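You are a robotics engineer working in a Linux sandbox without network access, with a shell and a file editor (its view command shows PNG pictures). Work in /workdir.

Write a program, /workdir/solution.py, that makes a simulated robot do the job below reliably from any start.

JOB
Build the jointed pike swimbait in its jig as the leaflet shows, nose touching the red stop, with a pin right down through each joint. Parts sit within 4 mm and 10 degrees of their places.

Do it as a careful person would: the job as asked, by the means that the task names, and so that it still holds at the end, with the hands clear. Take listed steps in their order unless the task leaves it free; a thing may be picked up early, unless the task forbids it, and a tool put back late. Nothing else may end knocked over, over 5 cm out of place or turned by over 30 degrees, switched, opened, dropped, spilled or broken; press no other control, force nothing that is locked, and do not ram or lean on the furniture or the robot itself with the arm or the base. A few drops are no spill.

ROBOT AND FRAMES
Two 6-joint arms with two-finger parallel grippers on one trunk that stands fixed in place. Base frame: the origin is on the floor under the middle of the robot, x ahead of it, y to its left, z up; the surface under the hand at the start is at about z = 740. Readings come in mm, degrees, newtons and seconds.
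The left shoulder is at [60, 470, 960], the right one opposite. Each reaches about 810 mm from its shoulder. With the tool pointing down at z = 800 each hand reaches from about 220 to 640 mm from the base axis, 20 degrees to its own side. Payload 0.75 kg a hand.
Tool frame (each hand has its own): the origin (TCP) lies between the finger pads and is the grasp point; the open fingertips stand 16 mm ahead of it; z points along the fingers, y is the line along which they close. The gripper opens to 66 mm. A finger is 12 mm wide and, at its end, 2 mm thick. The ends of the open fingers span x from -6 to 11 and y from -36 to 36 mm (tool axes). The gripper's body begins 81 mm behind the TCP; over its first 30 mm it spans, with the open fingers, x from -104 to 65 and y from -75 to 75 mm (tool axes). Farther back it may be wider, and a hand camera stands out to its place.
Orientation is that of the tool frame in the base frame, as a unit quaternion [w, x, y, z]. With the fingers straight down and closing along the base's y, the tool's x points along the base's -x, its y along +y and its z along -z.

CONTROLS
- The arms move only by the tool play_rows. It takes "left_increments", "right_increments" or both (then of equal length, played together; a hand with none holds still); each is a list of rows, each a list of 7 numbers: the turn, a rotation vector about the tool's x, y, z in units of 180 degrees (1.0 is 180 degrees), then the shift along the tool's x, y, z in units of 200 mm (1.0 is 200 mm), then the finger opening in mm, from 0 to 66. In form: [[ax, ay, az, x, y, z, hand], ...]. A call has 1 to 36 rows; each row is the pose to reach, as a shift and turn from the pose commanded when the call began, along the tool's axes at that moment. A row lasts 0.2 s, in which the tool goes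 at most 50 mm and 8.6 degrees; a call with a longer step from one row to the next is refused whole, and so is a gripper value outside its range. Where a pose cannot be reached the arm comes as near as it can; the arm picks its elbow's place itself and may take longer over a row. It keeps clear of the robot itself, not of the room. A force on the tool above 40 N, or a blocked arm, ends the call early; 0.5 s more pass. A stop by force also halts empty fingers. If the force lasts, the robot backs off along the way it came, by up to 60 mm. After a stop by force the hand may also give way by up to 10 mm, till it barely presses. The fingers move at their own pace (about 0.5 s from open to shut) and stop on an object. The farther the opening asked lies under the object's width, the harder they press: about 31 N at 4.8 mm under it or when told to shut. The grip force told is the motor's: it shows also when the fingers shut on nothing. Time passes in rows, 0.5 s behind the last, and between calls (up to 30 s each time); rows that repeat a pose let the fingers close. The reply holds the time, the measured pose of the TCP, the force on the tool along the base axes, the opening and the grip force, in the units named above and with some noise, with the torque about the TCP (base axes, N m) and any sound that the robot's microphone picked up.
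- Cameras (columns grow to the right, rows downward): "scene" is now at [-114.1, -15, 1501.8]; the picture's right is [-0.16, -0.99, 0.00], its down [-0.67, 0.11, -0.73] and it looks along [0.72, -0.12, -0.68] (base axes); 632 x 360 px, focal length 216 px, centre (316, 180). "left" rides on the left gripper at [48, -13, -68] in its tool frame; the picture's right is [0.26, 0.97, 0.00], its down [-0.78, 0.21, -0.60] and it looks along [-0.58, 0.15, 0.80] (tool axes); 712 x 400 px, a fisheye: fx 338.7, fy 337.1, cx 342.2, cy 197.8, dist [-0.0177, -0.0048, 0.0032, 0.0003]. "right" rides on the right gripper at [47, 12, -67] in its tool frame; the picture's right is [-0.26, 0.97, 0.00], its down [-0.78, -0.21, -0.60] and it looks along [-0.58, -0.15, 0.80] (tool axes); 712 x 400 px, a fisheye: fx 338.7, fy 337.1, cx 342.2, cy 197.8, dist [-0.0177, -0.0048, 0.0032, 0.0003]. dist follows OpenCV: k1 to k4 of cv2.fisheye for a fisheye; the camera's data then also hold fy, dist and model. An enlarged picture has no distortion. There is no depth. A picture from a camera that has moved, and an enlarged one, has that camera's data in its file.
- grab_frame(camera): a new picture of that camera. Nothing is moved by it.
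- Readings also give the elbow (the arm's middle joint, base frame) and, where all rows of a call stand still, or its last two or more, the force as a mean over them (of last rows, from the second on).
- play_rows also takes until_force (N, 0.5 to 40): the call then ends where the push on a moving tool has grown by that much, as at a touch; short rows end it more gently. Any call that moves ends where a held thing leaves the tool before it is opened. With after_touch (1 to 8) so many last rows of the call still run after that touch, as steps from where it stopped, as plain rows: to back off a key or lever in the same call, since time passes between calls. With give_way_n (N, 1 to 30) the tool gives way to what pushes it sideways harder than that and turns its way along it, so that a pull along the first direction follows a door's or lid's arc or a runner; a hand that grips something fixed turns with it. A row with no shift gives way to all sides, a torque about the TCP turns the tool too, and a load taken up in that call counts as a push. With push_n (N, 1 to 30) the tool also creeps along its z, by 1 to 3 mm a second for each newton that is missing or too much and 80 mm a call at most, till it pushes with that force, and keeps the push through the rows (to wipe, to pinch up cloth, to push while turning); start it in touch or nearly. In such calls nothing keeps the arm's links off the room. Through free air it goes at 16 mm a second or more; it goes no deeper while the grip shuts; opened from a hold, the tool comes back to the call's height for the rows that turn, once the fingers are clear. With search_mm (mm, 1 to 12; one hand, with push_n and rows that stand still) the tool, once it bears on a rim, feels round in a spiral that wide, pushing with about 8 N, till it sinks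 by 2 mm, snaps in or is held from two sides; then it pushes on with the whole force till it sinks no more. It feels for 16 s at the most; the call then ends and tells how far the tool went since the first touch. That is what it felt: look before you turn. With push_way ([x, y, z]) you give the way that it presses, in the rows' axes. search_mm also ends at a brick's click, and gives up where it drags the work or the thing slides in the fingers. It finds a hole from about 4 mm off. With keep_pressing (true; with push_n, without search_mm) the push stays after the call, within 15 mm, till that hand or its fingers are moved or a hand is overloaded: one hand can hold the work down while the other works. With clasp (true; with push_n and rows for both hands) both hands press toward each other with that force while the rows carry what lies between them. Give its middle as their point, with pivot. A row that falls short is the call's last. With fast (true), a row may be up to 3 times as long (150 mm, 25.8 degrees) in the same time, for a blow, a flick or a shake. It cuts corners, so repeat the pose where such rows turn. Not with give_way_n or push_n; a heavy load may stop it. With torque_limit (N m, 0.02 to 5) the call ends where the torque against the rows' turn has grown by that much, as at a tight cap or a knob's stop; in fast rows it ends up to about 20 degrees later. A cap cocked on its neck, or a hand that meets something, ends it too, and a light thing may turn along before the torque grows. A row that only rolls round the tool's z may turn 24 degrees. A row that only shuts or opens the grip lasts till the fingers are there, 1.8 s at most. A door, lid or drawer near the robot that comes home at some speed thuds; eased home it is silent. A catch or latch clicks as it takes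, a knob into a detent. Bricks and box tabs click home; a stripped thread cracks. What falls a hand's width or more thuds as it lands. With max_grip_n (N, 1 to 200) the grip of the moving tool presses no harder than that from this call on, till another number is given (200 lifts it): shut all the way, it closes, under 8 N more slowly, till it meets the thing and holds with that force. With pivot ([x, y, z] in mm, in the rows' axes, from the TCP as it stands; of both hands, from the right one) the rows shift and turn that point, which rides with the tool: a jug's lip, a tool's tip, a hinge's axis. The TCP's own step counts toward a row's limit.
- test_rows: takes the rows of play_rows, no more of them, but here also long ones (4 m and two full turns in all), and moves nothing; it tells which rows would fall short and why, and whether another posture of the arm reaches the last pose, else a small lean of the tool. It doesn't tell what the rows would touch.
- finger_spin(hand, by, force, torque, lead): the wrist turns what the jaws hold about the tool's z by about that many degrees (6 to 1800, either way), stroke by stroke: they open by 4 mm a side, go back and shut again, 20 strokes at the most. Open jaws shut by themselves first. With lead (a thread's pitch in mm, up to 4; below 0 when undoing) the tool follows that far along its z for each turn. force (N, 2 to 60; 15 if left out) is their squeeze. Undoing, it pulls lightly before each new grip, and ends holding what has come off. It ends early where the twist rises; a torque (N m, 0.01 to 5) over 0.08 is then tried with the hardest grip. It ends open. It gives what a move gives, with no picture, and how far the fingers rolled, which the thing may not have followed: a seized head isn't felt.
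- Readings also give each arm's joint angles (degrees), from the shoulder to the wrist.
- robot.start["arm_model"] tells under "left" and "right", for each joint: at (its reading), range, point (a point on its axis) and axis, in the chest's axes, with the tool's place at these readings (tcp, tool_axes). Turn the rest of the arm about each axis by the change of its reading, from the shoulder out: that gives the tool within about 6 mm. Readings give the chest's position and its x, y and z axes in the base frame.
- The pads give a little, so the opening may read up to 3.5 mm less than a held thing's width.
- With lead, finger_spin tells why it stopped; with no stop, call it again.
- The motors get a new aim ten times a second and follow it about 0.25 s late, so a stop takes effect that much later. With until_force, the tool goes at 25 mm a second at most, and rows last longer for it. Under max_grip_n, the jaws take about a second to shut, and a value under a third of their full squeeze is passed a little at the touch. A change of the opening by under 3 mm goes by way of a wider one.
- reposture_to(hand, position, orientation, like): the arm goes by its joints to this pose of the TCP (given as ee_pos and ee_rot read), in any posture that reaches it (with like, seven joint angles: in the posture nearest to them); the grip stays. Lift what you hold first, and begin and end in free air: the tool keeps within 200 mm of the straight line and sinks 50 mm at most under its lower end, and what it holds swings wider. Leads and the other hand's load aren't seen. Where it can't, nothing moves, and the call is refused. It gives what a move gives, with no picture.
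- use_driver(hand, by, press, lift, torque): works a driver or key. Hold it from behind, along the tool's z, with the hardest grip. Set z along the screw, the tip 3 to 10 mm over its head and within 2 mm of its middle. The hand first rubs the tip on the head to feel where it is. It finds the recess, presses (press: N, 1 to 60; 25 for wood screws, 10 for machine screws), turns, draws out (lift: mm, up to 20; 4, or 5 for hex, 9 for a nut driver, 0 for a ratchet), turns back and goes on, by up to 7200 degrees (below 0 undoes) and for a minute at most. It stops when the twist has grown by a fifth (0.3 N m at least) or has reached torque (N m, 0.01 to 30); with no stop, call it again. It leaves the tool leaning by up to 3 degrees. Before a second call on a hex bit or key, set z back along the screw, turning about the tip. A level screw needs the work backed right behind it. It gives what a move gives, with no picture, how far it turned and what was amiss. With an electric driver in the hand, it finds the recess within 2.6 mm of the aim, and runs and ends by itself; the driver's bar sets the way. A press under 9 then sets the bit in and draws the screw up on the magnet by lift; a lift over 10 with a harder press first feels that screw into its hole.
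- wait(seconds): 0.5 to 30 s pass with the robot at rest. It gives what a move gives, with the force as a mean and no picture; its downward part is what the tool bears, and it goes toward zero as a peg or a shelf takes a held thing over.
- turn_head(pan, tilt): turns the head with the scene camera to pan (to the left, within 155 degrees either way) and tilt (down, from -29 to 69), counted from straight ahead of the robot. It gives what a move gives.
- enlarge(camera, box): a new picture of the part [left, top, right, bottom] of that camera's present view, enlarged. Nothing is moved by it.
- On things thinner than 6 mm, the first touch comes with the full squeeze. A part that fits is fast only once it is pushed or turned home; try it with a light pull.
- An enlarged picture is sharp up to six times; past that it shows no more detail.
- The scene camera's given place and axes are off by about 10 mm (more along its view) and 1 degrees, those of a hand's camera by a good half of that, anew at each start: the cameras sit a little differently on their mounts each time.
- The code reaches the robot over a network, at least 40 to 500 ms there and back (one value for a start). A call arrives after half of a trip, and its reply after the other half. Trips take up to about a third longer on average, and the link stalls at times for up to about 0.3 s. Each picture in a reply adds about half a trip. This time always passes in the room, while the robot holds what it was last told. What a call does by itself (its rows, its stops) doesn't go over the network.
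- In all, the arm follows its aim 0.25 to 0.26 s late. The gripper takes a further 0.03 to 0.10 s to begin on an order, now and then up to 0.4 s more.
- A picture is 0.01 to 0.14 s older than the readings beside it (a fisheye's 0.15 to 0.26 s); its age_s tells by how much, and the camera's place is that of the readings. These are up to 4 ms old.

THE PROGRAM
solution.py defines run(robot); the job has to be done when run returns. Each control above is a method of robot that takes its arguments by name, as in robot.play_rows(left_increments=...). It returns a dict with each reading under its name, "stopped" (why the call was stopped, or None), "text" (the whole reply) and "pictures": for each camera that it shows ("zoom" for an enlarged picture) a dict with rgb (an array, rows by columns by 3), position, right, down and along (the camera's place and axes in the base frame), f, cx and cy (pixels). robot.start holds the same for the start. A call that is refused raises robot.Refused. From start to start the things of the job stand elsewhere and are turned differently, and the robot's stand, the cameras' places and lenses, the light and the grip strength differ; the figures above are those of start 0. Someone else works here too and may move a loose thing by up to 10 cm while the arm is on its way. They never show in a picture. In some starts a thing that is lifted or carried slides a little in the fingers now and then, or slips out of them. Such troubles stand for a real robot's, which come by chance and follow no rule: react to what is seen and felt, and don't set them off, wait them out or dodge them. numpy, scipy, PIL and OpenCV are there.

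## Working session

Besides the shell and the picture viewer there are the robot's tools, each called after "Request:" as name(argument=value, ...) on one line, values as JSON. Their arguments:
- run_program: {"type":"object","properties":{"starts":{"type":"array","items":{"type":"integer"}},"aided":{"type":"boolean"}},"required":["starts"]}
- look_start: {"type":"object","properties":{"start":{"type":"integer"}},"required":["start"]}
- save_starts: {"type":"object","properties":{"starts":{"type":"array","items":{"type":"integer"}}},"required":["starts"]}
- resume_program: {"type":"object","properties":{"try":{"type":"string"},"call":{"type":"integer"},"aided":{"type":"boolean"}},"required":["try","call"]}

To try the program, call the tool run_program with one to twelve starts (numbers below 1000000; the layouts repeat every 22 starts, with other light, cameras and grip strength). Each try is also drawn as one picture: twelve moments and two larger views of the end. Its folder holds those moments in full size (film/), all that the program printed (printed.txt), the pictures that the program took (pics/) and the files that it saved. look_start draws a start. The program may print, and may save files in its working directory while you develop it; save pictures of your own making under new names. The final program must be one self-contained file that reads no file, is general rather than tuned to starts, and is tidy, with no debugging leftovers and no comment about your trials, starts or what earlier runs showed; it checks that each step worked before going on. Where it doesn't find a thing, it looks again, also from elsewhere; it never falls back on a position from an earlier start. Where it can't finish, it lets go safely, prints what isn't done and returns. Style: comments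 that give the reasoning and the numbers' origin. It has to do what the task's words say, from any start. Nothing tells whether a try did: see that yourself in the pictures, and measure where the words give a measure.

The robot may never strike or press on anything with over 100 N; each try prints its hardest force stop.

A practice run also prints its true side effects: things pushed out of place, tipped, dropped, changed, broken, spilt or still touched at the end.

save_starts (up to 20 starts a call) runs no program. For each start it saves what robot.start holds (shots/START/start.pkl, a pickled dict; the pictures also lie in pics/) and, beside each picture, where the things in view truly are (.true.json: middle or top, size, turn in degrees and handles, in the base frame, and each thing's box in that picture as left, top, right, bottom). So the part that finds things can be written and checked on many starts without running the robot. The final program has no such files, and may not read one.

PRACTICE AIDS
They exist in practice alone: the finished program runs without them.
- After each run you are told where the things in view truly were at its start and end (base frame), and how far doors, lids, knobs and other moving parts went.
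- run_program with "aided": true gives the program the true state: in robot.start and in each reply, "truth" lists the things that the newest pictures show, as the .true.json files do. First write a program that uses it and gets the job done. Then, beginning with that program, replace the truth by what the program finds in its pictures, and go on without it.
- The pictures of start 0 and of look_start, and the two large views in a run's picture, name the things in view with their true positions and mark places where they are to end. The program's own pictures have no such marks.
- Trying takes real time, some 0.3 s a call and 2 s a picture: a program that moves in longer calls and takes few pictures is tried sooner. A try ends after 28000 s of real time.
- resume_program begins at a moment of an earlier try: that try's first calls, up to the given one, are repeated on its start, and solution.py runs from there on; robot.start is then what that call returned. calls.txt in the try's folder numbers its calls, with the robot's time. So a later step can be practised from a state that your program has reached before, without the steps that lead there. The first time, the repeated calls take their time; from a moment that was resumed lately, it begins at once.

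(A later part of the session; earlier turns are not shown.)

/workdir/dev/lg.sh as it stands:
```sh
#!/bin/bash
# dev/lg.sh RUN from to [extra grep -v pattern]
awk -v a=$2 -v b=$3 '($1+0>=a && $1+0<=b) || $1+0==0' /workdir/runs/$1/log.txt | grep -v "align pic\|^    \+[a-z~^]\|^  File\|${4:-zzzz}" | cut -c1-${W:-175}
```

```bash
cd /workdir && for r in runs/039_*; do echo "$r $(grep -c TRUE_UP $r/log.txt) trueups, $(grep -c PRESS $r/log.txt) presses, $(grep -c 'CHECKPOINT finish real' $r/log.txt) finishes, $(grep -c REPLY $r/log.txt) replies, $(grep -c TROUBLE $r/log.txt) troubles; $(grep ' review ' $r/log.txt | tail -1 | sed 's/.*nose/nose/')"; done; grep -h REPLY runs/039_*/log.txt | cut -c1-220 | head; W=190 dev/lg.sh 039_start167 0 2000 | grep -B12 -A14 TROUBLE
```

```text
runs/039_start164 3 trueups, 0 presses, 2 finishes, 0 replies, 0 troubles; nose -0.1
runs/039_start165 3 trueups, 0 presses, 3 finishes, 0 replies, 0 troubles; nose 0.7
runs/039_start166 0 trueups, 0 presses, 1 finishes, 0 replies, 0 troubles; nose 0.4
runs/039_start167 4 trueups, 0 presses, 2 finishes, 1 replies, 2 troubles; nose 0.4
runs/039_start168 0 trueups, 0 presses, 1 finishes, 0 replies, 0 troubles; nose 0.7
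runs/039_start169 3 trueups, 0 presses, 3 finishes, 0 replies, 0 troubles; nose 0.2
runs/039_start170 2 trueups, 0 presses, 2 finishes, 0 replies, 0 troubles; nose 0.5
runs/039_start171 0 trueups, 0 presses, 1 finishes, 0 replies, 0 troubles; nose 0.2
runs/039_start172 3 trueups, 0 presses, 2 finishes, 0 replies, 0 troubles; nose 0.3
runs/039_start173 2 trueups, 0 presses, 3 finishes, 0 replies, 0 troubles; nose 0.6
runs/039_start176 0 trueups, 0 presses, 1 finishes, 0 replies, 0 troubles; nose 0.3
runs/039_start177 0 trueups, 0 presses, 1 finishes, 0 replies, 0 troubles; nose 0.6
 174  304.7 REPLY play_rows stopped in row 1 (right hand): the held thing left the tool; the commanded pose is now the measured one ["right joints allow a turn about the tool's z of: [210.0, -130.0]", 'stopped in row 1 (
 156  279.0 take belly right at [30.  0. 22.] tilt 27 camera up
 157  285.9 travel r [ 179.2 -112.    57. ] r[-157.8  -21.8  -27.7] miss [-2.1  2.1  0.4] q [ 64.  59.  43. -23.  87. -39.] F[-4.  -8.9  1. ] w65.9 g0
 158  285.9 track belly pics [39] 0.70 [ 214.2 -100.6  -29.8] r[   0.4    1.1 -165.4] moved [-0.8 -0.5 -1.2  1.3 -0.   1.8]
 159  288.1    glide r miss [ 1.  -0.1  0.3] F[ 3.6  8.1 -1.7] w43.0 g0 
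 159  288.1 settle r None 1 miss [ 1.  -0.1  0.3] F[ 3.6  8.1 -1.7] w43.0 g0
 160  288.1 track belly pics [40] 0.61 [ 213.3 -100.7  -30.2] r[  -1.     0.3 -165.1] moved [-0.   0.6  0.1  0.8  0.7  0.3]
 161  290.0    glide r miss [ 3.8 -0.3 -1.8] F[0.7 1.3 1.2] w43.0 g0 
 164  293.0    glide r miss [ 3.5 -1.3 -3.2] F[-3.9 -6.9  0.7] w43.0 g0 
 168  296.9 settle r None 8 miss [ 0.8 -0.7 -0.8] F[ 1.1  4.  -1.7] w43.0 g0
 171  300.4 sink r True 3 miss [-1.7 -0.1  0.6] F[0.3 0.6 2. ] w43.0 g0
 172  301.8 fingers r F[0.  2.1 3.6] w27.9 g29
 173  303.8    glide r miss [ 0.4 -1.2 -3.8] F[ 0.3  1.3 -1.9] w0.0 g23  held [211.  -93.4  27.3] r[  -3.5   21.  -157.8]
 173  303.8 TROUBLE the belly has slipped out of the right hand
 174  304.7 REPLY play_rows stopped in row 1 (right hand): the held thing left the tool; the commanded pose is now the measured one ["right joints allow a turn about the tool's z of: [210.0,
 174  304.7 TROUBLE the right arm was stopped (stopped in row 1 (right hand): the held thing left the tool; the commanded pose is now the measured one)
 174  304.7 === CHECKPOINT belly real 576 cpu 53
 174  304.7 TRUTH head [41. -2. 21.] y-1 t0; chest seg [97. -2. 22.] y1 t0; hinge pin [72. -2. 25.] y87 t0;
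 178  312.8 review [42] 0.71 [41.  -1.7 21.9] [96.2 -2.3 23. ] nose 4.3
 178  312.8 FIND belly
 178  312.8 TRUE belly seg [ 204. -126.  -16.] y-124 t90;
 179  312.8 identify [43] [ 203.3 -135.    -2.3] 0.78 belly centre [ 203.3 -126.8  -14.8] yaw -124 tilt 91
 183  324.7 identify [44, 45] [ 206.3 -131.2  -14.8] 0.68 belly centre [ 203.4 -126.7  -16.3] yaw -124 tilt 92
 183  324.7 identify [45, 44] [ 207.5 -130.9  -14.8] 0.67 belly centre [ 203.2 -126.9  -16.2] yaw -124 tilt 92
 183  324.7 FOUND belly [ 203.4 -126.7  -16.3]
 183  324.7 TRUE belly seg [ 204. -126.  -16.] y-124 t90;
 183  324.7 take belly right at [30.   0.  22.2] tilt 39 camera up
 184  348.0 travel r [ 207.8 -120.1   46.4] r[  67.9 -126.1   22.1] miss [-0.1  0.   4.3] q [40. 52. 63. 43. 79. 60.] F[-5.2 -4.1  0.4] w66.1 g0
 185  348.0 track belly pics [46] 0.73 [199.2 -90.7 -16. ] r[-49.8  93.2 -93.6] moved [-0.2  1.4  0.4 -0.9  1.9  0.1]
 186  350.1    glide r miss [-0.9  0.1 -2.1] F[-3.6 -4.6  2.1] w59.6 g0 
```

View /workdir/runs/039_start167/film.png

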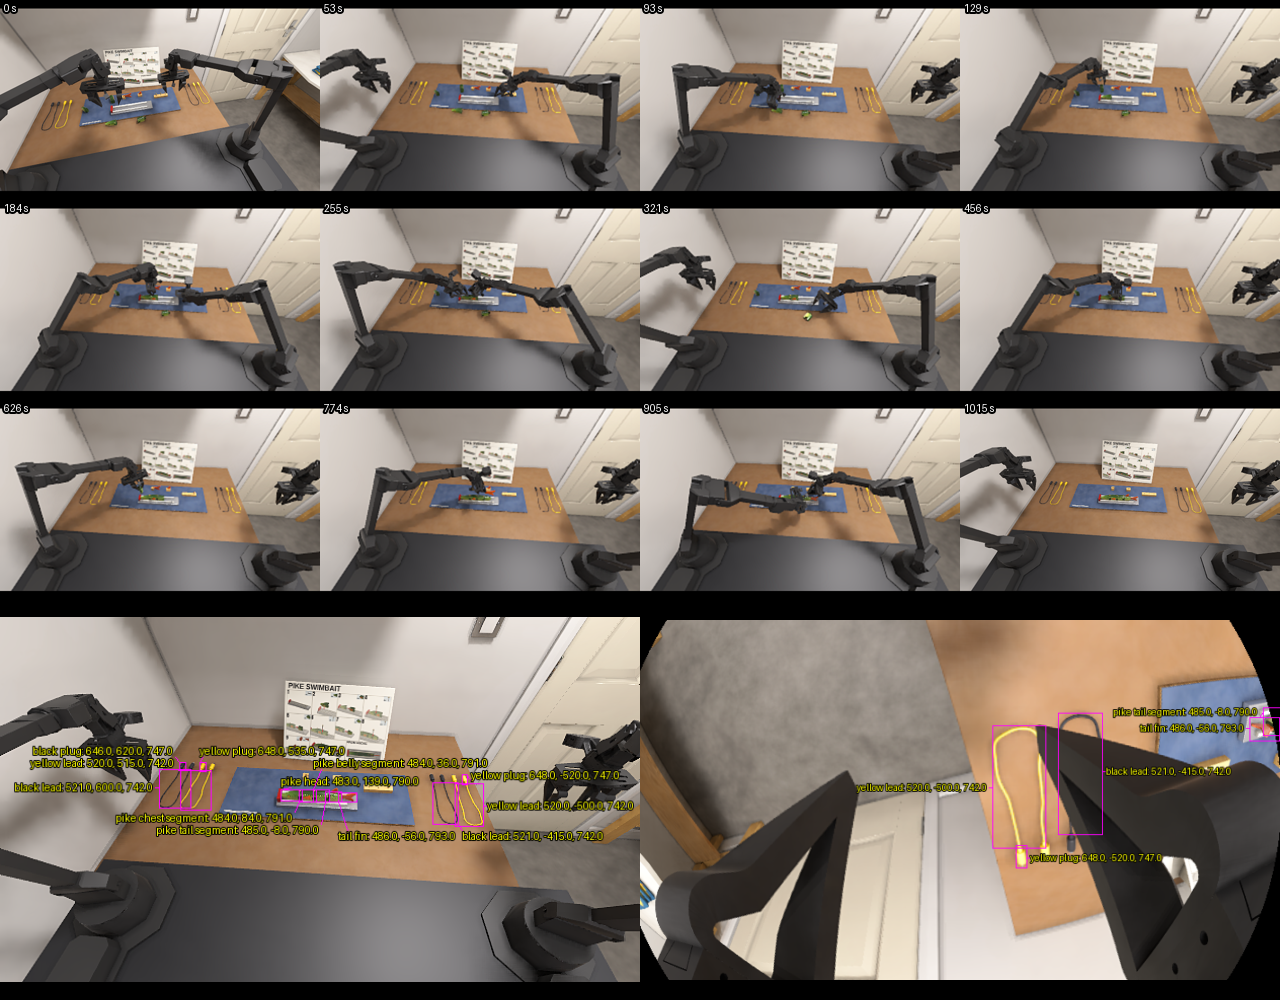

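```bash
cd /workdir && cat src/a_geometry.py src/b_shape.py src/c_parts.py
```

```text
"""Builds the jointed pike swimbait in its jig.

The arms' readings are some mm and degrees off, and the joints need half a mm. So nothing is placed by
the readings alone: the kit's shapes are fitted to the edges in the cameras' pictures, which tells where
the parts are, where the hands are against the jig, and how a part sits in the fingers.

The scene camera finds the board and the loose segments. A planner picks the hand and the grasp for each
part, with a stop on the table or a change of hands where no one grasp serves at both ends. Segments are
set down in the channel and slid home; pins and fins are steered into their holes while the other hand's
camera looks on. Each step is checked, what has moved or fallen is looked for, and at the end the fish
is inspected and set straight.
"""

import collections
import contextlib
import itertools

import cv2
import numpy as np
from scipy.linalg import block_diag
from scipy.spatial import ConvexHull
from scipy.spatial.distance import cdist
from scipy.spatial.transform import Rotation

# ---------------------------------------------------------------------------------------------
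# Poses are 4 x 4 matrices, or stacks of them. Lengths are mm; angles are degrees, except in
# rotation vectors. A twist is a shift and a rotation vector, both along the room's axes.
# ---------------------------------------------------------------------------------------------

X, Y, Z = np.eye(3)


def norm(vectors):
    return np.linalg.norm(vectors, axis=-1)


def unit(vectors):
    vectors = np.asarray(vectors, float)
    return vectors / (norm(vectors)[..., None] + 1e-12)


def pose(place=(0, 0, 0), axes=np.eye(3)):
    result = np.zeros(np.broadcast_shapes(np.shape(place)[:-1], np.shape(axes)[:-2]) + (4, 4))
    result[..., :3, :3], result[..., :3, 3], result[..., 3, 3] = axes, place, 1
    return result


def place_of(frame):
    return frame[..., :3, 3]


def axes_of(frame):
    return frame[..., :3, :3]


def turn(axis, degrees):
    """The rotation about a unit axis, as a 3 x 3 matrix."""
    x, y, z = axis
    cross = np.array([[0, -z, y], [z, 0, -x], [-y, x, 0]])
    angle = np.radians(degrees)[..., None, None]
    return np.eye(3) + np.sin(angle) * cross + (1 - np.cos(angle)) * (cross @ cross)


def spin(vectors):
    return Rotation.from_rotvec(np.reshape(vectors, (-1, 3))).as_matrix().reshape(np.shape(vectors) + (3,))


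def rotation_vector(frame):
    return Rotation.from_matrix(axes_of(frame)).as_rotvec()


def angle_between(a, b):
    cosine = (np.sum(axes_of(a) * axes_of(b), (-1, -2)) - 1) / 2
    return np.degrees(np.arccos(np.clip(cosine, -1, 1)))


def angle_of(u, v):
    return np.degrees(np.arccos(np.clip(np.sum(unit(u) * unit(v), -1), -1, 1)))


def inverse(frame):
    return np.linalg.inv(frame)


def carry(frame, points):
    """The points, given in a frame, in the room. A stack of frames takes a list of points."""
    points = np.asarray(points, float)
    place = place_of(frame) if points.ndim == 1 else place_of(frame)[..., None, :]
    return points @ np.swapaxes(axes_of(frame), -1, -2) + place


def shifted(frame, offset):
    return pose(place_of(frame) + offset, axes_of(frame))


def turned_about(frame, rotation, centre):
    arm = (place_of(frame) - centre)[..., None]
    return pose(centre + (rotation @ arm)[..., 0], rotation @ axes_of(frame))


def twisted(frame, twist, centre):
    return shifted(turned_about(frame, spin(twist[..., 3:]), centre), twist[..., :3])


def twist_between(old, new, point=(0, 0, 0)):
    """The twist that takes one pose to another, about a point given in their own frame."""
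    return np.r_[carry(new, point) - carry(old, point), rotation_vector(new @ inverse(old))]


def between(a, b, shares):
    """Poses on the straight way from a to b."""
    return twisted(a, np.asarray(shares)[..., None] * twist_between(a, b), place_of(a))


def grid(*values):
    """All combinations of the values, one flat array for each."""
    return [column.ravel() for column in np.meshgrid(*values, indexing='ij')]

# ---------------------------------------------------------------------------------------------
# Shapes: convex solids less convex cuts. A shape tells which of its edges a camera sees.
# ---------------------------------------------------------------------------------------------


def planes_of(points):
    """The faces of the points' hull as rows [normal, offset]; inside, every row gives < 0."""
    planes = ConvexHull(np.reshape(points, (-1, 3))).equations
    return planes[np.unique(planes.round(4) + 0.0, axis=0, return_index=True)[1]]


def span(planes, starts, ends):
    """The shares of the way from start to end at which each line enters and leaves a solid."""
    first = starts @ planes[:, :3].T + planes[:, 3]
    fall = first - (ends @ planes[:, :3].T + planes[:, 3])
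    share = first / np.where(np.abs(fall) < 1e-9, 1e-9, fall)
    inward = fall > -1e-9
    return np.where(inward, share, 0).max(1), np.where(inward, 1, share).min(1)


def circle(u, v, radius, corners=24):
    angles = np.linspace(0, 2 * np.pi, corners, endpoint=False)
    return np.c_[u + radius * np.cos(angles), v + radius * np.sin(angles)]


def rectangle(u0, u1, v0, v1):
    return np.array([[u0, v0], [u1, v0], [u1, v1], [u0, v1]], float)


def ring(outline, axis, level):
    """A flat outline, given in the two other coordinates, set at a level of an axis (0 to 2)."""
    return np.insert(np.asarray(outline, float), axis, level, axis=1)


class Shape:
    SKIN = 0.25  # mm by which solids shrink in the test of sight, so that an edge can't hide itself
    WAYS = unit([way for way in itertools.product((-1, 0, 1), repeat=3) if any(way)])

    def __init__(self, spacing=1.0):
        self.spacing = spacing
        self.solids, self.cuts, self.skins, self.corners = [], [], [], []
        self.edges = np.zeros((0, 6))

    def dots(self, line, closed):
        """Evenly spaced points on a polyline, each with the line's direction there."""
        line = np.vstack([line, line[:1]]) if closed else np.asarray(line, float)
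        run = np.r_[0, np.cumsum(norm(np.diff(line, axis=0)))]
        count = max(1, int(round(run[-1] / self.spacing)))
        at = (np.arange(count) + 0.5) * run[-1] / count
        piece = np.searchsorted(run, at) - 1
        along = unit(line[piece + 1] - line[piece])
        return np.c_[line[piece] + along * (at - run[piece])[:, None], along]

    def add_edge(self, line, closed=False):
        self.edges = np.vstack([self.edges, self.dots(line, closed)])

    def add_solid(self, points):
        self.solids.append(planes_of(points))
        self.corners.append(np.reshape(points, (-1, 3)))

    def block(self, near, far):
        """A convex solid with sharp edges between two rings."""
        self.add_solid([near, far])
        self.add_edge(near, True)
        self.add_edge(far, True)
        for a, b in zip(near, far):
            self.add_edge([a, b])

    def prism(self, outline, axis, low, high):
        self.block(ring(outline, axis, low), ring(outline, axis, high))

    def box(self, x0, x1, y0, y1, z0, z1):
        self.prism(rectangle(x0, x1, y0, y1), 2, z0, z1)

    def loft(self, rings, rims=(0, -1)):
        """A convex solid with a smooth skin over some rings; those in rims are sharp edges."""
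        rings = np.asarray(rings, float)
        self.add_solid(rings)
        for index in rims:
            self.add_edge(rings[index], True)
        for a, b in zip(rings[:-1], rings[1:]):
            count = max(1, int(round(norm(b - a).mean() / self.spacing)))
            points = a + (b - a) * ((np.arange(count) + 0.5) / count)[:, None, None]
            normals = unit(np.cross(np.roll(points, -1, 1) - np.roll(points, 1, 1), b - a))
            self.skins.append(np.concatenate([points, normals], 2))

    def cut(self, outline, axis, low, high):
        """Takes a prism out of the solids given so far."""
        near, far = ring(outline, axis, low), ring(outline, axis, high)
        self.cuts.append(planes_of([near, far]))
        self.add_edge(near, True)
        self.add_edge(far, True)
        self.add_rims(self.dots(near, True), far[0] - near[0])
        if len(outline) < 12:  # else it stands for a round hole
            for a, b, following in zip(near, far, np.roll(near, -1, 0)):
                self.add_edge([a, b])
                self.add_rims(self.dots([a, b], False), following - a)

    def add_rims(self, dots, sweep):
        """Adds the edges where a wall, swept from a line of dots, comes out through a solid's skin."""
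        starts = [dots[:, :3] + step * dots[:, 3:] for step in (-0.05, 0.05)]
        for solid in self.solids:
            (enter0, leave0), (enter1, leave1) = (span(solid, s, s + sweep) for s in starts)
            for share0, share1 in ((enter0, enter1), (leave0, leave1)):
                a, b = starts[0] + share0[:, None] * sweep, starts[1] + share1[:, None] * sweep
                hit = (enter0 < leave0) & (enter1 < leave1) & (share0 > 0) & (share0 < 1) & (norm(b - a) < 0.15)
                self.edges = np.vstack([self.edges, np.c_[(a + b) / 2, unit(b - a)][hit]])

    @staticmethod
    def depth_in(pieces, points):
        """How deep each point lies in any of the convex pieces; outside it is negative."""
        depth = np.full(points.shape[:-1], -np.inf)
        for planes in pieces:
            depth = np.maximum(depth, -(points @ planes[:, :3].T + planes[:, 3]).max(-1))
        return depth

    def holds(self, points):
        return (self.depth_in(self.solids, points) > -1e-3) & (self.depth_in(self.cuts, points) < 0)

    def done(self):
        """Drops the seams: round a true edge, the part fills neither all, half nor none of a circle."""
        along = self.edges[:, 3:]
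        first = unit(np.cross(along, [0.31, 0.57, 0.76]))
        round_it = circle(0, 0, 0.35, 20)
        probes = (self.edges[:, None, :3] + round_it[:, :1] * first[:, None]
                  + round_it[:, 1:] * np.cross(along, first)[:, None])
        filled = self.holds(probes).sum(1)
        self.edges = self.edges[(filled > 1) & (filled < 19) & (abs(filled - 10) > 1)]
        self.reaches = np.array([(corners @ self.WAYS.T).max(0) for corners in self.corners])
        self.corners = np.vstack(self.corners)
        self.surface = np.vstack([self.edges[::3, :3], *(skin[::3, ::3, :3].reshape(-1, 3) for skin in self.skins)])
        self.low, self.high = self.corners.min(0), self.corners.max(0)
        self.centre = (self.low + self.high) / 2
        self.radius = norm(self.corners - self.centre).max()
        spread = np.unique(np.floor(self.surface / self.radius * 7), axis=0, return_index=True)[1]
        outermost = np.unique((self.surface @ self.WAYS.T).argmax(0))
        self.few = self.surface[np.union1d(spread, outermost)]  # enough to tell how it rests
        return self

    def distance(self, points):
        """A lower bound on each point's distance: each solid counts as cut flat in 26 directions."""
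        along = np.float32(points @ self.WAYS.T)
        return np.min([(along - np.float32(reach)).max(-1) for reach in self.reaches], 0)

    def hides(self, points, eye):
        """Whether the shape lies between each point and the eye."""
        hidden = np.zeros(len(points), bool)
        sight = eye - points
        nearest = np.clip(np.sum((self.centre - points) * sight, 1) / np.sum(sight ** 2, 1), 0, 1)
        close = norm(points + nearest[:, None] * sight - self.centre) < self.radius
        points, margin = points[close], np.array([0, 0, 0, self.SKIN])
        gaps = [span(cut - margin, points, eye[None]) for cut in self.cuts]
        for solid in self.solids:
            enter, leave = span(solid + margin, points, eye[None])
            for share in [enter] + [end for _, end in gaps]:
                blocked = (share >= enter) & (share < leave)
                for begin, end in gaps:
                    blocked &= (share < begin) | (share >= end)
                hidden[close] |= blocked
        return hidden

    def outline(self, eye):
        """Points on edges and on the skins' horizons, each with the way across it as seen from the eye."""
        points, sight = [self.edges[:, :3]], unit(self.edges[:, :3] - eye)
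        across = [np.cross(sight, self.edges[:, 3:])]
        for skin in self.skins:
            facing = np.sum((skin[..., :3] - eye) * skin[..., 3:], -1)
            following = np.roll(facing, -1, 1)
            flips = facing * following < 0
            share = (facing[flips] / (facing[flips] - following[flips]))[:, None]
            horizon = skin[flips] * (1 - share) + np.roll(skin, -1, 1)[flips] * share
            horizon = horizon[self.depth_in(self.cuts, horizon[:, :3]) < 0]
            points.append(horizon[:, :3])
            across.append(horizon[:, 3:])
        points, across = np.vstack(points), np.vstack(across)
        # An edge that points at the eye has no direction in the picture.
        clear = norm(across) > 0.25
        points, across = points[clear], unit(across[clear])
        seen = ~self.hides(points, eye)
        return points[seen], across[seen]



# ---------------------------------------------------------------------------------------------
# The kit, measured in close pictures. Each part's x runs from nose to tail and its z upward.
# ---------------------------------------------------------------------------------------------

EYE_X = 5.3  # the hole in a tongue, from the tongue's tip
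HOLE_X = {'head': 67.0, 'chest': 55.5, 'belly': 50.5}  # the pin's hole over a fork
SEAT_Z = 40.5  # the floor of the recess round that hole, on which the pin's head comes to rest
PIN_HEAD, PIN_LENGTH = 6.0, 42.0
DORSAL_SLOT_X, BEAD_SLOT_X = 28.3, 47.1


def oval(half_width, top, bottom, floor=0.0):
    """A segment's cross-section: a superellipse of power 2.7 with a flat underside."""
    u, v = circle(0, 0, 1, 48).T
    u, v = np.sign(u) * abs(u) ** (2 / 2.7), np.sign(v) * abs(v) ** (2 / 2.7)
    return np.c_[half_width * u, np.maximum((top + bottom + (top - bottom) * v) / 2, floor)]


def segment_shape(name, sections):
    shape, end = Shape(), sections[-1][0]
    shape.loft([ring(oval(*section), 0, x) for x, *section in sections])
    if name != 'head':
        shape.box(0, 15, -5.2, 5.2, 13, 26.9)
        shape.cut(circle(EYE_X, 0, 2.65), 2, 12, 28)
    if name == 'tail':
        shape.cut(rectangle(DORSAL_SLOT_X - 7.7, DORSAL_SLOT_X + 7.7, -2.36, 2.36), 2, 26, 50)
        shape.cut(rectangle(BEAD_SLOT_X - 3.8, BEAD_SLOT_X + 3.8, -3.85, 3.85), 2, 11.3, 50)
        shape.cut(rectangle(BEAD_SLOT_X, end + 1, -1.78, 1.78), 2, 11.3, 50)
    else:
        shape.cut(rectangle(HOLE_X[name] - 5.8, end + 1, 12, 28), 1, -20, 20)
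        shape.cut(circle(HOLE_X[name], 0, 4.15), 2, SEAT_Z, 50)
        shape.cut(circle(HOLE_X[name], 0, 2.05), 2, 3, SEAT_Z)
    return shape.done()


def rod(stations):
    return [ring(circle(0, 0, radius), 2, z) for z, radius in stations]


def pin_shape():
    """Its origin is on top of the head."""
    shape = Shape(0.7)
    shape.loft(rod([(-PIN_HEAD, 3.4), (0.5 - PIN_HEAD, 3.6), (-0.5, 3.6), (0, 3.4)]))
    shape.loft(rod([(6 - PIN_LENGTH, 1.75), (-PIN_HEAD, 1.75)]), rims=())
    barbed_point = rod([(-PIN_LENGTH, 0.4), (3.2 - PIN_LENGTH, 1.9), (6 - PIN_LENGTH, 1.75)])
    shape.loft(barbed_point, rims=(0,))
    return shape.done()


def tail_fin_shape():
    """Its origin is in the middle of the bead."""
    shape = Shape()
    shape.loft(rod([(-10.3, 1.75), (-9.85, 2.8), (-8.8, 3.25), (8.8, 3.25), (9.85, 2.8), (10.3, 1.75)]), rims=(1, 4))
    shape.box(2, 10, -1.2, 1.2, -9, 9)
    shape.prism([[10, -8.4], [25.3, -10.5], [41.3, 0], [25.3, 10.5], [10, 8.4]], 1, -1.84, 1.84)
    lobe = np.array([[25.3, 0], [41.3, 0], [56.3, 17.6], [56.3, 19.8], [53.9, 22.1], [25.3, 10.5]])
    for side in (-1, 1):
        shape.prism(lobe * [1, side], 1, -1.84, 1.84)
    return shape.done()


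def dorsal_fin_shape():
    """Its origin is where the tab meets the blade."""
    shape = Shape()
    shape.box(-7.3, 7.3, -1.6, 1.6, -15, 0)
    shape.prism([[-10.6, 0], [3.1, 16.6], [9.8, 20.4], [12.1, 19.4], [14.3, 11.4], [12.8, 0]], 1, -1.75, 1.75)
    return shape.done()


SHAPES = {
    'head': segment_shape('head', [(0, 4.15, 17.0, 9.95), (7.9, 8.05, 21.7, 4.6), (19.9, 10.35, 26.45, 0.4),
                                   (33.8, 12.4, 32.4, -2.5), (53.6, 13.65, 39.95, -2.2), (73.5, 14.05, 43.2, -2.1)]),
    'chest': segment_shape('chest', [(14.9, 14.0, 43.05, -2.2), (38, 13.9, 44.8, -2.6), (62, 14.0, 45.15, -2.2)]),
    'belly': segment_shape('belly', [(14.9, 14.0, 44.85, -2.4), (35, 13.5, 44.3, -2.4), (57, 12.6, 42.7, -2.4)]),
    'tail': segment_shape('tail', [(15, 12.5, 42.6, -2.3), (36, 10.8, 37.6, -2.3), (56, 8.0, 32.5, 4.5, 7.3)]),
    'pin': pin_shape(),
    'tail fin': tail_fin_shape(),
    'dorsal fin': dorsal_fin_shape(),
}
SEGMENTS = ('head', 'chest', 'belly', 'tail')

# The bench is the board with all that is fixed to it. Its origin is on the floor of the jig's
# channel at the face of the red stop, its x runs along the channel and its y away from the robot.
TABLE_Z, BOARD_Z, CHANNEL_Z = 740.0, 751.4, 768.7
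BOARD = (-213.0, 467.0, -75.4, 165.2)
HOLDERS = {'pin 1': (317.3, 75.2, 23.5), 'pin 2': (352.3, 75.2, 23.5), 'pin 3': (387.3, 75.2, 23.5),
           'tail fin': (77, 114.5, 4.5), 'dorsal fin': (197.5, 115, 7)}
# The wooden blocks that hold the pins, the tail fin and the dorsal fin: from and to x and y, and the top.
BLOCKS = ((299.2, 405.4, 63.1, 87.4, -1.1), (64.2, 85.1, 103.5, 127.5, 4.6), (180.9, 213.1, 103.5, 127.5, 0.7))


def bench_shape():
    shape, foot = Shape(2.5), BOARD_Z - CHANNEL_Z
    shape.box(-13.8, 272, -35, 35, foot, 0)
    shape.box(-11.4, 0, -23.9, 23.9, 0, 21.6)
    for side in (-1, 1):
        rail = np.array([[14.9, 0], [24.3, 0], [24.3, 9], [16.8, 9], [14.9, 5.5]])
        shape.prism(rail * [side, 1], 0, 0, 237)
    for *outline, top in BLOCKS:
        shape.box(*outline, foot, top)
    shape.spacing = 8
    shape.box(*BOARD, foot - 1.5, foot)  # of the board, only the blue mat's edge shows well
    return shape.done()


def plain_boxes(*boxes):
    shape = Shape(1000)
    for bounds in boxes:
        shape.box(*bounds)
    return shape.done()


def woodwork_shape():
    """The bare wood of the blocks and of the board's sides, with a margin of 2.5 mm."""
    (x0, x1, y0, y1), table, foot = BOARD, TABLE_Z - CHANNEL_Z, BOARD_Z - CHANNEL_Z
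    sides = [(x0, x1, y, y, table, foot - 3) for y in (y0, y1)] + [(x, x, y0, y1, table, foot - 3) for x in (x0, x1)]
    blocks = [(*outline, foot, top) for *outline, top in BLOCKS]
    return plain_boxes(*np.array(sides + blocks) + [-2.5, 2.5] * 3)


def finger_shape(side):
    """A finger in the tool's frame with the gripper shut; only the edges of its last 40 mm are used."""
    def section(z, x0, x1, inner, outer):
        return ring(rectangle(x0, x1, side * inner, side * outer), 2, z)

    shape, tip, root = Shape(), section(16, -2.4, 7.7, 0, 1), section(-25, -17.2, 15.5, 4.1, 20)
    shape.add_solid([tip, root])
    shape.add_solid([root, section(-32, -19.7, 22.5, 4.1, 23), section(-41, -22, 26.5, 4.1, 25),
                     section(-53, -23, 21.5, 5.1, 26)])
    shape.add_edge(tip)
    for a, b in zip(tip, root):
        shape.add_edge([a, b])
    shape.done()
    for x in (-7.2, 5.9):  # the rim of the opening in its inner face
        shape.add_edge([[1.2, side * 1.85, -2.4], [x, side * 4.1, -25]])
    return shape


BENCH, WOODWORK = bench_shape(), woodwork_shape()
FINGERS = {side: finger_shape(side) for side in (-1, 1)}
```

```bash
cd /workdir && cat src/d_vision.py src/f_find.py; cat dev/build.py
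```

```text
# ---------------------------------------------------------------------------------------------
# Vision: things and cameras are moved till the shapes' outlines lie on the pictures' edges.
# ---------------------------------------------------------------------------------------------


def slack(place, angle, axes=np.eye(3), lever=np.zeros(3)):
    """The covariance of a pose that may be off by so many mm and degrees (one number or three each).
    lever leads from the point about which it turns to its pivot."""
    both = block_diag(axes, axes)
    both[:3, 3:] = np.cross(axes.T, lever).T
    return both @ np.diag(np.r_[np.ones(3) * place, np.radians(np.ones(3) * angle)] ** 2) @ both.T


class Thing:
    def __init__(self, shape, frame, doubt=slack(0.1, 0.1)):
        self.shape, self.pose, self.doubt = shape, frame, doubt
        self.pivot = shape.centre

    @property
    def centre(self):
        return carry(self.pose, self.pivot)

    def hides(self, points, eye):
        back = inverse(self.pose)
        return self.shape.hides(carry(back, points), carry(back, eye))

    def distance(self, points):
        return self.shape.distance(carry(inverse(self.pose), points))


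class View:
    """A picture with its lens. The pose's axes are the picture's right, down and along."""

    def __init__(self, picture):
        self.rgb = np.asarray(picture['rgb'], np.uint8)
        self.size = np.array(self.rgb.shape[1::-1])
        self.focal = np.array([picture['f'], picture.get('fy') or picture['f']], float)
        self.middle = np.array([picture['cx'], picture['cy']], float) - 0.5
        self.bend = picture['dist'] if picture.get('model') == 'fisheye' else None
        axes = np.array([picture['right'], picture['down'], picture['along']], float).T
        self.pose = pose(picture['position'], Rotation.from_matrix(axes).as_matrix())
        self.pivot, self.doubt = np.zeros(3), slack(10, 1)
        self.riders = []  # (shape, pose in the camera's frame) of what is fixed to the camera
        # In logarithms a shadow changes the brightness alone, and a colour cast shifts all alike.
        red, green, blue = np.log(self.rgb.astype(np.float32) + 10).transpose(2, 0, 1)
        self.pyramid = [np.dstack([0.25 * (red + green + blue), green - red, (red + green) / 2 - blue])]
        self.fields = {}

    @property
    def centre(self):
        return place_of(self.pose)

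    def pixels(self, points):
        local = (points - self.centre) @ axes_of(self.pose)
        if self.bend is None:
            return self.focal * local[..., :2] / np.maximum(local[..., 2:], 1e-3) + self.middle
        off_axis = norm(local[..., :2])[..., None] + 1e-9
        angle = np.arctan2(off_axis, local[..., 2:])
        angle = angle * (1 + sum(k * angle ** (2 * i + 2) for i, k in enumerate(self.bend)))
        return self.focal * angle * local[..., :2] / off_axis + self.middle

    def rays(self, pixels):
        flat = (np.asarray(pixels, float) - self.middle) / self.focal
        if self.bend is None:
            local = unit(np.concatenate([flat, np.ones_like(flat[..., :1])], -1))
        else:
            angle = bent = norm(flat)[..., None]
            for _ in range(5):
                angle = bent / (1 + sum(k * angle ** (2 * i + 2) for i, k in enumerate(self.bend)))
            local = np.concatenate([unit(flat) * np.sin(angle), np.cos(angle)], -1)
        return local @ axes_of(self.pose).T

    def on_level(self, pixels, height):
        rays = self.rays(pixels)
        return self.centre + rays * (height - self.centre[2]) / np.minimum(rays[..., 2:], -1e-3)

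    def shows(self, points, border=3):
        pixels = self.pixels(points)
        return np.all((pixels > border) & (pixels < self.size - 1 - border), -1)

    def pixel_mm(self, point):
        return norm(point - self.centre) / self.focal[0]

    def box_round(self, point, width):
        """The part of this picture that shows a field so many mm wide round a point."""
        half = min(width / 2 / self.pixel_mm(point), self.size[1] / 2 - 1)
        middle = np.clip(self.pixels(point), half, self.size - half)
        return [int(n) for n in (*(middle - half), *(middle + half))]

    def level(self, index):
        while len(self.pyramid) <= index:
            self.pyramid.append(cv2.pyrDown(self.pyramid[-1]))
        return self.pyramid[index]

    def field(self, index):
        """The edges as two channels, cos and sin of twice their angle, so that either sign counts."""
        if index not in self.fields:
            dx, dy = (cv2.Sobel(self.level(index), cv2.CV_32F, *order, scale=0.25) for order in ((1, 0), (0, 1)))
            xx, yy, xy = (dx * dx).sum(2), (dy * dy).sum(2), (dx * dy).sum(2)
            sharp = np.dstack([xx - yy, 2 * xy]) / (xx + yy + 0.15 ** 2)[..., None]
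            self.fields[index] = cv2.GaussianBlur(sharp, (0, 0), 0.8)
        return self.fields[index]

    def unhidden(self, points, others):
        seen = self.shows(points)
        for other in [*others, *(Thing(shape, self.pose @ at) for shape, at in self.riders)]:
            if seen.any():
                seen[seen] = ~other.hides(points[seen], self.centre)
        return seen

    def outline(self, thing, others=()):
        """The thing's outline as far as this picture shows it: points and the ways across them."""
        points, across = thing.shape.outline(carry(inverse(thing.pose), self.centre))
        points, across = carry(thing.pose, points), across @ axes_of(thing.pose).T
        seen = self.unhidden(points, [other for other in dict.fromkeys(others) if other is not thing])
        return points[seen], across[seen]

    def cover(self, thing):
        """The pixels that the thing's solids cover."""
        mask = np.zeros(self.size[::-1], np.uint8)
        pixels = np.clip(self.pixels(carry(thing.pose, thing.shape.corners)), -1e4, 1e4)
        return cv2.fillConvexPoly(mask, cv2.convexHull(np.int32(pixels.round())), 1) > 0

    def edges_near(self, points, across, index, count=8):
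        """Looks across an outline in a picture halved index times. Gives the mm in a pixel at each
        point, and for each pixel up to count away where an edge peaks and how sure it is (0 to 1)."""
        middle = self.pixels(points)
        way = self.pixels(points + 0.1 * across) - middle
        pixel_mm = 0.1 * 2 ** index / norm(way)
        steps = np.arange(-count - 2, count + 3)
        line = middle[:, None] / 2 ** index + steps[:, None] * unit(way)[:, None]
        beside = unit(way)[:, None, ::-1] * [1, -1]
        colours = sum(cv2.remap(self.level(index), np.float32(line + k * beside), None, cv2.INTER_LINEAR,
                                borderMode=cv2.BORDER_REPLICATE) for k in (-1, 0, 1)) / 3
        change = norm(colours[:, 2:] - colours[:, :-2])
        before, here, after = change[:, :-2], change[:, 1:-1], change[:, 2:]
        peak = (here >= before) & (here > after)
        offsets = steps[2:-2] + peak * 0.5 * (after - before) / (2 * here - before - after + 1e-9)
        # A step of 0.1 in the logarithm is a faint edge; grain stays well below that.
        return pixel_mm, offsets, peak * here ** 2 / (here ** 2 + 0.1 ** 2)

    def support(self, thing, others, shifts):
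        """For each of many shifts of a thing, how much of its outline lies along edges; and its length."""
        points, across = self.outline(thing, others)
        if len(points) < 5:
            return np.zeros(len(shifts)), 0
        index = max(0, int(round(np.log2(0.5 / self.pixel_mm(points.mean(0))))))
        u, v = unit(self.pixels(points + 0.1 * across) - self.pixels(points)).T
        pixels = np.float32(self.pixels(points + shifts[:, None]) / 2 ** index)
        edges = cv2.remap(self.field(index), pixels, None, cv2.INTER_LINEAR)
        return edges[..., 0] @ (u * u - v * v) + edges[..., 1] @ (2 * u * v), len(points)

    def match(self, thing, others=(), within=0.35):
        """The share of the thing's visible outline that has an edge within so many mm, and its length."""
        points, across = self.outline(thing, others)
        if len(points) < 5:
            return 0.0, 0.0
        index = max(0, int(np.log2(within / self.pixel_mm(points.mean(0)) / 1.5)))
        pixel_mm, offsets, sure = self.edges_near(points, across, index, 5)
        width = np.maximum(within / pixel_mm, 0.8)[:, None]
        return (sure * np.exp(-0.5 * (offsets / width) ** 2)).max(1).mean(), len(points) * thing.shape.spacing


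def match(views, things, others=()):
    """The share of the things' outlines that lies on edges, over all views."""
    shares, lengths = np.transpose([view.match(thing, others) for view in views for thing in things])
    return shares @ lengths / (lengths.sum() + 5)


def beliefs(*items):
    return {item: (item.pose, item.doubt) for item in items}


def fit(views, things, free, reach, obstacles=()):
    """Moves some things and views so that the things' outlines lie on the edges of all views. free
    holds for each of them the pose and covariance believed so far; reach is the first error in mm."""
    slots = {item: slice(6 * i, 6 * i + 6) for i, item in enumerate(free)}
    stiffness = block_diag(*(np.linalg.inv(doubt) for _, doubt in free.values()))
    finest = min(view.pixel_mm(things[0].centre) for view in views)
    rounds = max(0, int(np.ceil(np.log2(reach / 4 / finest))))
    for halvings in [rounds, *range(rounds, -1, -1), 0]:
        parts = []
        for view, thing in itertools.product(views, things):
            points, across = view.outline(thing, [*things, *obstacles])
            if len(points) < 5:
                continue
            index = max(0, int(round(np.log2(finest * 2 ** halvings / view.pixel_mm(points.mean(0))))))
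            pixel_mm, offsets, sure = view.edges_near(points, across, index)
            rows = np.zeros((len(points), len(stiffness)))
            for item, sign in ((thing, 1), (view, -1)):
                if item in slots:
                    rows[:, slots[item]] = sign * np.c_[across, np.cross(points - item.centre, across)]
            # An edge is good to about a pixel and the shapes to 0.2 mm, and such errors run alike
            # along some 6 mm of outline.
            weights = min(1, thing.shape.spacing / 6) / (1 + (0.2 / pixel_mm) ** 2)
            parts.append((rows / pixel_mm[:, None], offsets, sure, weights))
        if not parts:
            return
        rows, offsets, sure, weights = map(np.concatenate, zip(*parts))
        moved = np.concatenate([twist_between(guess, item.pose, item.pivot) for item, (guess, _) in free.items()])
        step = np.zeros(len(moved))
        # Each point is drawn to the edges near it; the range narrows as the outline settles.
        for width in np.geomspace(3.5, 1.2, 10):
            pull = sure * np.exp(-0.5 * ((offsets - (rows @ step)[:, None]) / width) ** 2)
            total = pull.sum(1)
            aim = (pull * offsets).sum(1) / (total + 1e-9)
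            weighted = rows.T * (weights * total / (total + 0.3))
            doubt = np.linalg.inv(weighted @ rows + stiffness)
            step = doubt @ (weighted @ aim - stiffness @ moved)
        for item, slot in slots.items():
            item.pose, item.doubt = twisted(item.pose, step[slot], item.centre), doubt[slot, slot]


def search_plane(views, thing, others, pivot, axes):
    """The thing's likeliest poses, best first, if it may have swung by up to 60 degrees about the
    y axis through a pivot and shifted by up to 8 mm along x and z."""
    x, z = grid(*[np.linspace(-8, 8, 21)] * 2)
    shifts, found = np.c_[x, 0 * x, z] @ axes.T, []
    others = [other for other in others if other is not thing]
    for swing in range(-60, 61, 3):
        trial = Thing(thing.shape, turned_about(thing.pose, turn(axes[:, 1], swing), pivot))
        supports, counts = zip(*(view.support(trial, others, shifts) for view in views))
        scores = sum(supports) / (sum(counts) + 20) * (1 - (norm(shifts) / 30) ** 2 - (swing / 180) ** 2)
        found.append((scores.max(), shifted(trial.pose, shifts[scores.argmax()])))
    return [frame for _, frame in sorted(found, key=lambda best: -best[0])]


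def slide(view, things, reach, obstacles=(), rolls=(0,), scales=(1,)):
    """Slides, rolls and scales the things' outline over the picture, up to reach mm. Gives the
    motion in the room, as a pose, that takes them to the best place, and its score."""
    points, across = map(np.vstack, zip(*(view.outline(t, [*things, *obstacles]) for t in things)))
    if len(points) < 5:
        return np.eye(4), 0.0
    centre = points.mean(0)
    grain = max(0.4, min(norm(points - centre).mean() / 30, reach / 8))
    index = max(0, int(round(np.log2(grain / view.pixel_mm(centre)))))
    margin = int(reach / view.pixel_mm(centre) / 2 ** index) + 1
    field, sight = view.field(index), unit(centre - view.centre)
    # Of two places that match alike, as along a rail, the nearer one wins.
    favour = 1 - 0.15 * np.add.outer(*[np.linspace(-1, 1, 2 * margin + 1) ** 2] * 2)
    best = (-np.inf, None, None)
    for roll, scale in itertools.product(rolls, scales):
        motion = shifted(turned_about(np.eye(4), turn(sight, roll), centre), (centre - view.centre) * (1 / scale - 1))
        pixels = view.pixels(carry(motion, points))
        u, v = unit(view.pixels(carry(motion, points + 0.1 * across)) - pixels).T
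        cells = np.round(pixels / 2 ** index).astype(int)
        low, high = cells.min(0), cells.max(0) + 1
        stamp = np.zeros((*(high - low)[::-1], 2), np.float32)
        np.add.at(stamp, tuple((cells - low).T[::-1]), np.c_[u * u - v * v, 2 * u * v])
        window = cv2.warpAffine(field, np.c_[np.eye(2), margin - low], tuple(int(n) for n in high - low + 2 * margin))
        _, score, _, at = cv2.minMaxLoc(cv2.matchTemplate(window, stamp, cv2.TM_CCORR) * favour)
        if score > best[0]:
            best = (score, motion, (np.array(at) - margin) * 2 ** index)
    score, motion, offset = best
    swing = spin(np.cross(sight, view.rays(view.pixels(centre) + offset)))
    return turned_about(motion, swing, view.centre), score / len(points)


# ---------------------------------------------------------------------------------------------
# Finding the bench and the loose parts.
# ---------------------------------------------------------------------------------------------

# How a part can lie: on either flank, and a segment also upright, on its rear end or, rarely, on its back.
# A fin is thick enough to stay standing on any of its edges.
FLANKS, STANDING, ON_BACK = turn(X, np.array([-90, 90])), turn(Y, np.array([0, 90])), turn(X, 180)
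ON_EDGE = turn(Y, np.arange(0, 360, 45))
TIPS = np.radians([[a, b, 0] for a in range(-24, 25, 4) for b in range(-24, 25, 4) if np.hypot(a, b) < 25])


def colour_mask(view, kind):
    """The pixels that have the colour of the mat or of a kind of part. In the view's two colour channels
    the mat reads about (0.15, -0.33), the table (-0.25, 0.4), a segment (0.24, 0.5), a pin's brass head
    (-0.3, 0.8), a fin (-0.8, 0.95) and the stop (-1.3, 0.7)."""
    _, greenness, yellowness = cv2.GaussianBlur(view.level(0), (0, 0), 1.0).transpose(2, 0, 1)
    if kind == 'mat':
        return (greenness > -0.05) & (yellowness < -0.15)
    if kind in SEGMENTS:
        return (greenness > 0.03) & (yellowness > 0.18)
    if kind == 'pin':
        return (greenness > -0.45) & (yellowness > 0.58)
    return (greenness < -0.5) & (yellowness > -0.8 * greenness)


def tint(view, thing, kind, others):
    """The share of a fin, or of the top of a pin's head, that shows in its colour."""
    points = carry(thing.pose, ring(circle(0, 0, 2.2, 12), 2, 0) if kind == 'pin' else thing.shape.few)
    points = points[view.unhidden(points, [other for other in others if other is not thing])]
    columns, rows = np.int32(view.pixels(points).round()).T
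    return colour_mask(view, kind)[rows, columns].sum() / (len(points) + 1)


def patches(mask, least):
    """The pixels of each connected patch that has at least so many, the largest first."""
    count, labels, stats, _ = cv2.connectedComponentsWithStats(np.uint8(mask))
    order = sorted(range(1, count), key=lambda label: -stats[label, cv2.CC_STAT_AREA])
    return [np.argwhere(labels == label)[:, ::-1] for label in order if stats[label, cv2.CC_STAT_AREA] >= least]


def find_bench(view):
    """The bench in a scene picture, or None. The view is moved a little to stand right against it."""
    mats = patches(colour_mask(view, 'mat'), 0.01 * view.size.prod())
    if not mats:
        return None
    flat = view.on_level(cv2.convexHull(np.int32(mats[0]))[:, 0], BOARD_Z)
    corners = cv2.boxPoints(cv2.minAreaRect(np.float32(flat[:, :2])))
    side = max(corners[1] - corners[0], corners[2] - corners[1], key=norm)
    given, tries = view.pose, []
    for way in (side, -side):
        axes = turn(Z, np.degrees(np.arctan2(way[1], way[0])))
        middle = axes @ [(BOARD[0] + BOARD[1]) / 2, (BOARD[2] + BOARD[3]) / 2, 0]
        origin = np.r_[corners.mean(0), CHANNEL_Z] - middle
        bench = Thing(BENCH, pose(origin, axes), slack([30, 30, 0.1], [0.01, 0.01, 3]))
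        view.pose = given
        fit([view], [bench], {**beliefs(bench), view: (given, slack(15, 1.2))}, 20)
        tries.append((view.match(bench, within=1.2)[0], bench, view.pose))
    score, bench, view.pose = max(tries, key=lambda found: found[0])
    return bench if score > 0.55 else None


class Ground:
    """The height of the table and of some things that stand on it, on a grid of 1.5 mm."""
    CORNER, CELL, COUNTS, TOP = np.array([150, -750]), 1.5, np.array([500, 1000]), TABLE_Z + 200

    def __init__(self, things):
        self.things, self.heights = things, np.full(self.COUNTS, TABLE_Z)
        for thing in things:
            corners = self.cells(carry(thing.pose, thing.shape.corners))
            cells = tuple(grid(*(np.arange(index.min(), index.max() + 1) for index in corners)))
            spots = self.CORNER + self.CELL * (np.transpose(cells) + 0.5)
            above, below = (carry(inverse(thing.pose), np.insert(spots, 2, z, 1)) for z in (self.TOP, 0))
            for solid in thing.shape.solids:
                enter, leave = span(solid, above, below)
                self.heights[cells] = np.maximum(self.heights[cells], self.TOP * (1 - enter) * (enter < leave))

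    def cells(self, points):
        cells = np.clip((points[..., :2] - self.CORNER) / self.CELL, 0, self.COUNTS - 1).astype(int)
        return cells[..., 0], cells[..., 1]

    def under(self, points):
        return self.heights[self.cells(points)]

    def resting(self, shape, axes, spots):
        """How high the middle of a shape comes to lie over each spot, for each of its ways of being turned."""
        offsets = (shape.few - shape.centre) @ np.swapaxes(axes, -1, -2)
        return (self.under(spots[:, None, None] + offsets) - offsets[..., 2]).max(-1)

    def lay(self, view, shape, axes, pixel):
        """The things that show at a pixel and rest on the ground, each tipped so that it lies lowest."""
        levels = TABLE_Z + np.arange(0, 92, 4)
        heights = self.resting(shape, spin(TIPS) @ axes, view.on_level(pixel, levels[:, None]))
        # A part doesn't tip off its flat side for a small gain.
        best = (heights + 0.1 * shape.radius * norm(TIPS)).argmin(1)
        heights, tips = heights[np.arange(len(levels)), best], TIPS[best]
        misses = np.r_[np.inf, abs(heights - levels), np.inf]
        for index in np.flatnonzero(misses[1:-1] <= np.minimum(np.minimum(misses[:-2], misses[2:]), misses.min() + 3)):
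            # Whether it tips over an edge all the way is a matter of a mm.
            for share in (1, 0.4) if norm(tips[index]) > 0.15 else (1,):
                tipped = spin(share * tips[index]) @ axes
                frame = pose(view.on_level(pixel, heights[index]) - tipped @ shape.centre, tipped)
                is_flat = np.ptp(self.under(carry(frame, shape.centre + 1.2 * (shape.few - shape.centre)))) < 2
                height, tilt = (0.7, 4) if is_flat else (3, 9)
                yield Thing(shape, frame, slack([10, 10, height], [tilt, tilt, 15]))


def recognise(views, ground, spot, colour, kind):
    """Tries a kind of part in every way that it can lie at a spot of the first view, and fits the best
    ones to all views. colour marks the first view's pixels of its colour. Gives a score and the thing."""
    view, shape, is_big = views[0], SHAPES[kind], kind in SEGMENTS
    around = np.zeros(colour.shape, np.uint8)
    cv2.circle(around, np.int32(view.pixels(spot)), int(shape.radius / view.pixel_mm(spot)), 1, -1)
    wanted = colour & (around > 0)
    coloured = np.array([0, 0, -PIN_HEAD / 2]) if kind == 'pin' else shape.centre

    def filling(thing):
        """The share of the colour near by that the thing covers; less if little of it is coloured."""
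        cover = view.cover(thing)
        tinted = (cover & colour).sum() / (cover.sum() + 1) * (2 if kind == 'pin' else 1)  # only its head is brass
        return (cover & wanted).sum() / (wanted.sum() + 1) * min(1, 0.4 + tinted)

    tries, fits, believed = [], [], beliefs(*views[1:])
    rests = [*FLANKS, *([*STANDING, ON_BACK] if is_big else [] if kind == 'pin' else ON_EDGE)]
    for rest, yaw in itertools.product(rests, np.arange(0, 360, 15 if is_big else 7.5)):
        axes = turn(Z, yaw) @ rest
        for thing in ground.lay(view, shape, axes, view.pixels(spot + axes @ (shape.centre - coloured))):
            motion, score = slide(view, [thing], 16 if is_big else 8)
            thing.pose = motion @ thing.pose
            tries.append((score * filling(thing), axes, view.pixels(thing.centre)))
    for _, axes, pixel in sorted(tries, key=lambda found: -found[0])[:8]:
        for thing in ground.lay(view, shape, axes, pixel):
            for other, (frame, doubt) in believed.items():
                other.pose, other.doubt = frame, doubt
            # A second view tells how far away the thing is, so there the ground counts for less.
            thing.doubt = thing.doubt + slack(3, 5) * bool(believed)
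            fit(views, [thing], {**beliefs(thing), **believed}, 8 if believed else 5, ground.things)
            score = np.mean([each.match(thing, ground.things)[0] for each in views]) * np.sqrt(filling(thing))
            fits.append((score * (0.9 if thing.pose[2, 2] < -0.7 else 1), thing))
    for other, (frame, doubt) in believed.items():
        other.pose, other.doubt = frame, doubt
    return max(fits, key=lambda found: found[0])
import glob,sys
s=''.join(open(f).read() for f in sorted(glob.glob('/workdir/src/[a-z]_*.py')))
for extra in sys.argv[1:]:
    s+='\n\n'+(open('/workdir/dev/'+extra).read() if extra.endswith('.py') else extra+'\n')
open('/workdir/solution.py','w').write(s)
compile(s,'solution.py','exec')
print(len(s.splitlines()),'lines')
```

```bash
cd /workdir && cat dev/show.py; grep -h "tail fin" runs/039_start176/log.txt | grep -E "SIGHT|grip|PROUD|track" | cut -c1-150; grep -h -o '"name": "tail fin"[^}]*' shots/0/pics/*scene*.true.json | head -2; ls shots | head -30
```

```text
"""python3 dev/show.py RUN cols size idx[r] ... (r = raw, no overlay)"""
exec(open('/workdir/dev/base.py').read())
def load(run):
    P=pickle.load(open(f'/workdir/runs/{run}/pics.pkl','rb'))
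    for p in P: p['rgb']=cv2.imdecode(p['rgb'],1)
    return P
def restore(p):
    v=View(p)
    if 'pose' not in p: return v,{}
    v.pose=p['pose']; v.doubt=p['doubt']; v.riders=[(s,at) for s,at in zip([*FINGERS.values()]*2,p['riders'])]
    T={'bench':Thing(BENCH,p['bench'])}; T.update({k:Thing(SHAPES[kind_of(k)],x) for k,x in p['parts'].items()})
    return v,T
if __name__=='__main__' and len(sys.argv)>4:
    P=load(sys.argv[1]); ims=[]
    for a in sys.argv[4:]:
        v,T=restore(P[int(a.rstrip('r'))])
        ims.append(v.rgb if a.endswith('r') or not T else overlay(v,[*T.values(),*(Thing(s,v.pose@at) for s,at in v.riders)]))
    mont(ims,int(sys.argv[2]),int(sys.argv[3]),labels=sys.argv[4:])
 281  446.1 track tail fin pics [60] 0.88 [ 76.4 115.6   5. ] r[-1.4  1.4 -0.6] moved [ 0.8  0.6 -0.1  1.4  1.4 -0.6]
 283  447.8 track tail fin pics [61] 0.88 [ 76.3 115.5   5.1] r[-2.   1.8 -0.8] moved [-0.2  0.2 -0.1  0.4  0.7 -0.1]
 298  472.0 grip tail fin pics [63, 64] 0.83 moved (tool axes) [0.2 0.2 1.  0.7 1.  0.1]
 301  474.2 grip tail fin pics [65, 66] 0.75 moved (tool axes) [-0.2  0.1  0.1 -1.7  0.1 -1.2]
 314  492.4 grip tail fin pics [69, 70] 0.73 moved (tool axes) [ 0.4  0.6  0.7 -2.7 -1.1 -3.8]
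 314  492.4 SIGHT tail fin True [69, 70] tip [-0.9  4.2 19.9] axis [-0.9 -5.8] host [158.8  -2.3  -0.3] r[ 0.4 -0.7  1.9] ['0.74', '0.76', '0.79', '0.
 323  509.8 grip tail fin pics [71, 72] 0.72 moved (tool axes) [ 0.2  0.  -0.2  0.1  0.  -0. ]
 323  509.8 SIGHT tail fin True [71, 72] tip [-0.1  0.7  6. ] axis [-0.6 -0.3] host [158.8  -2.5  -0.4] r[ 0.4 -0.7  2.4] ['0.72', '0.76', '0.77', '0.
 339  526.3 PROUD tail fin 1.1 [73] 0.70 [205.8   0.   23.6] r[ 2.8  4.4 -0.5]
 418  641.8 PROUD tail fin 0.3 [90, 91, 93, 94] 0.69 [205.7   1.9  22.6] r[ 1.1  2.4 -0.7]
"name": "tail fin", "centre": [600.0, 72.0, 774.0], "size": [62.0, 7.0, 44.0], "yaw": -90.0, "tilt": 3, "foot_top_z": [751.0, 798.0], "box": [270, 192, 283, 199]
0
1
10
11
12
13
14
15
16
17
18
19
2
3
4
5
6
7
8
9
```

```bash
cd /workdir && python3 dev/show.py 039_start176 2 700 69r 69 71r 71
```

```text
(no output)
```

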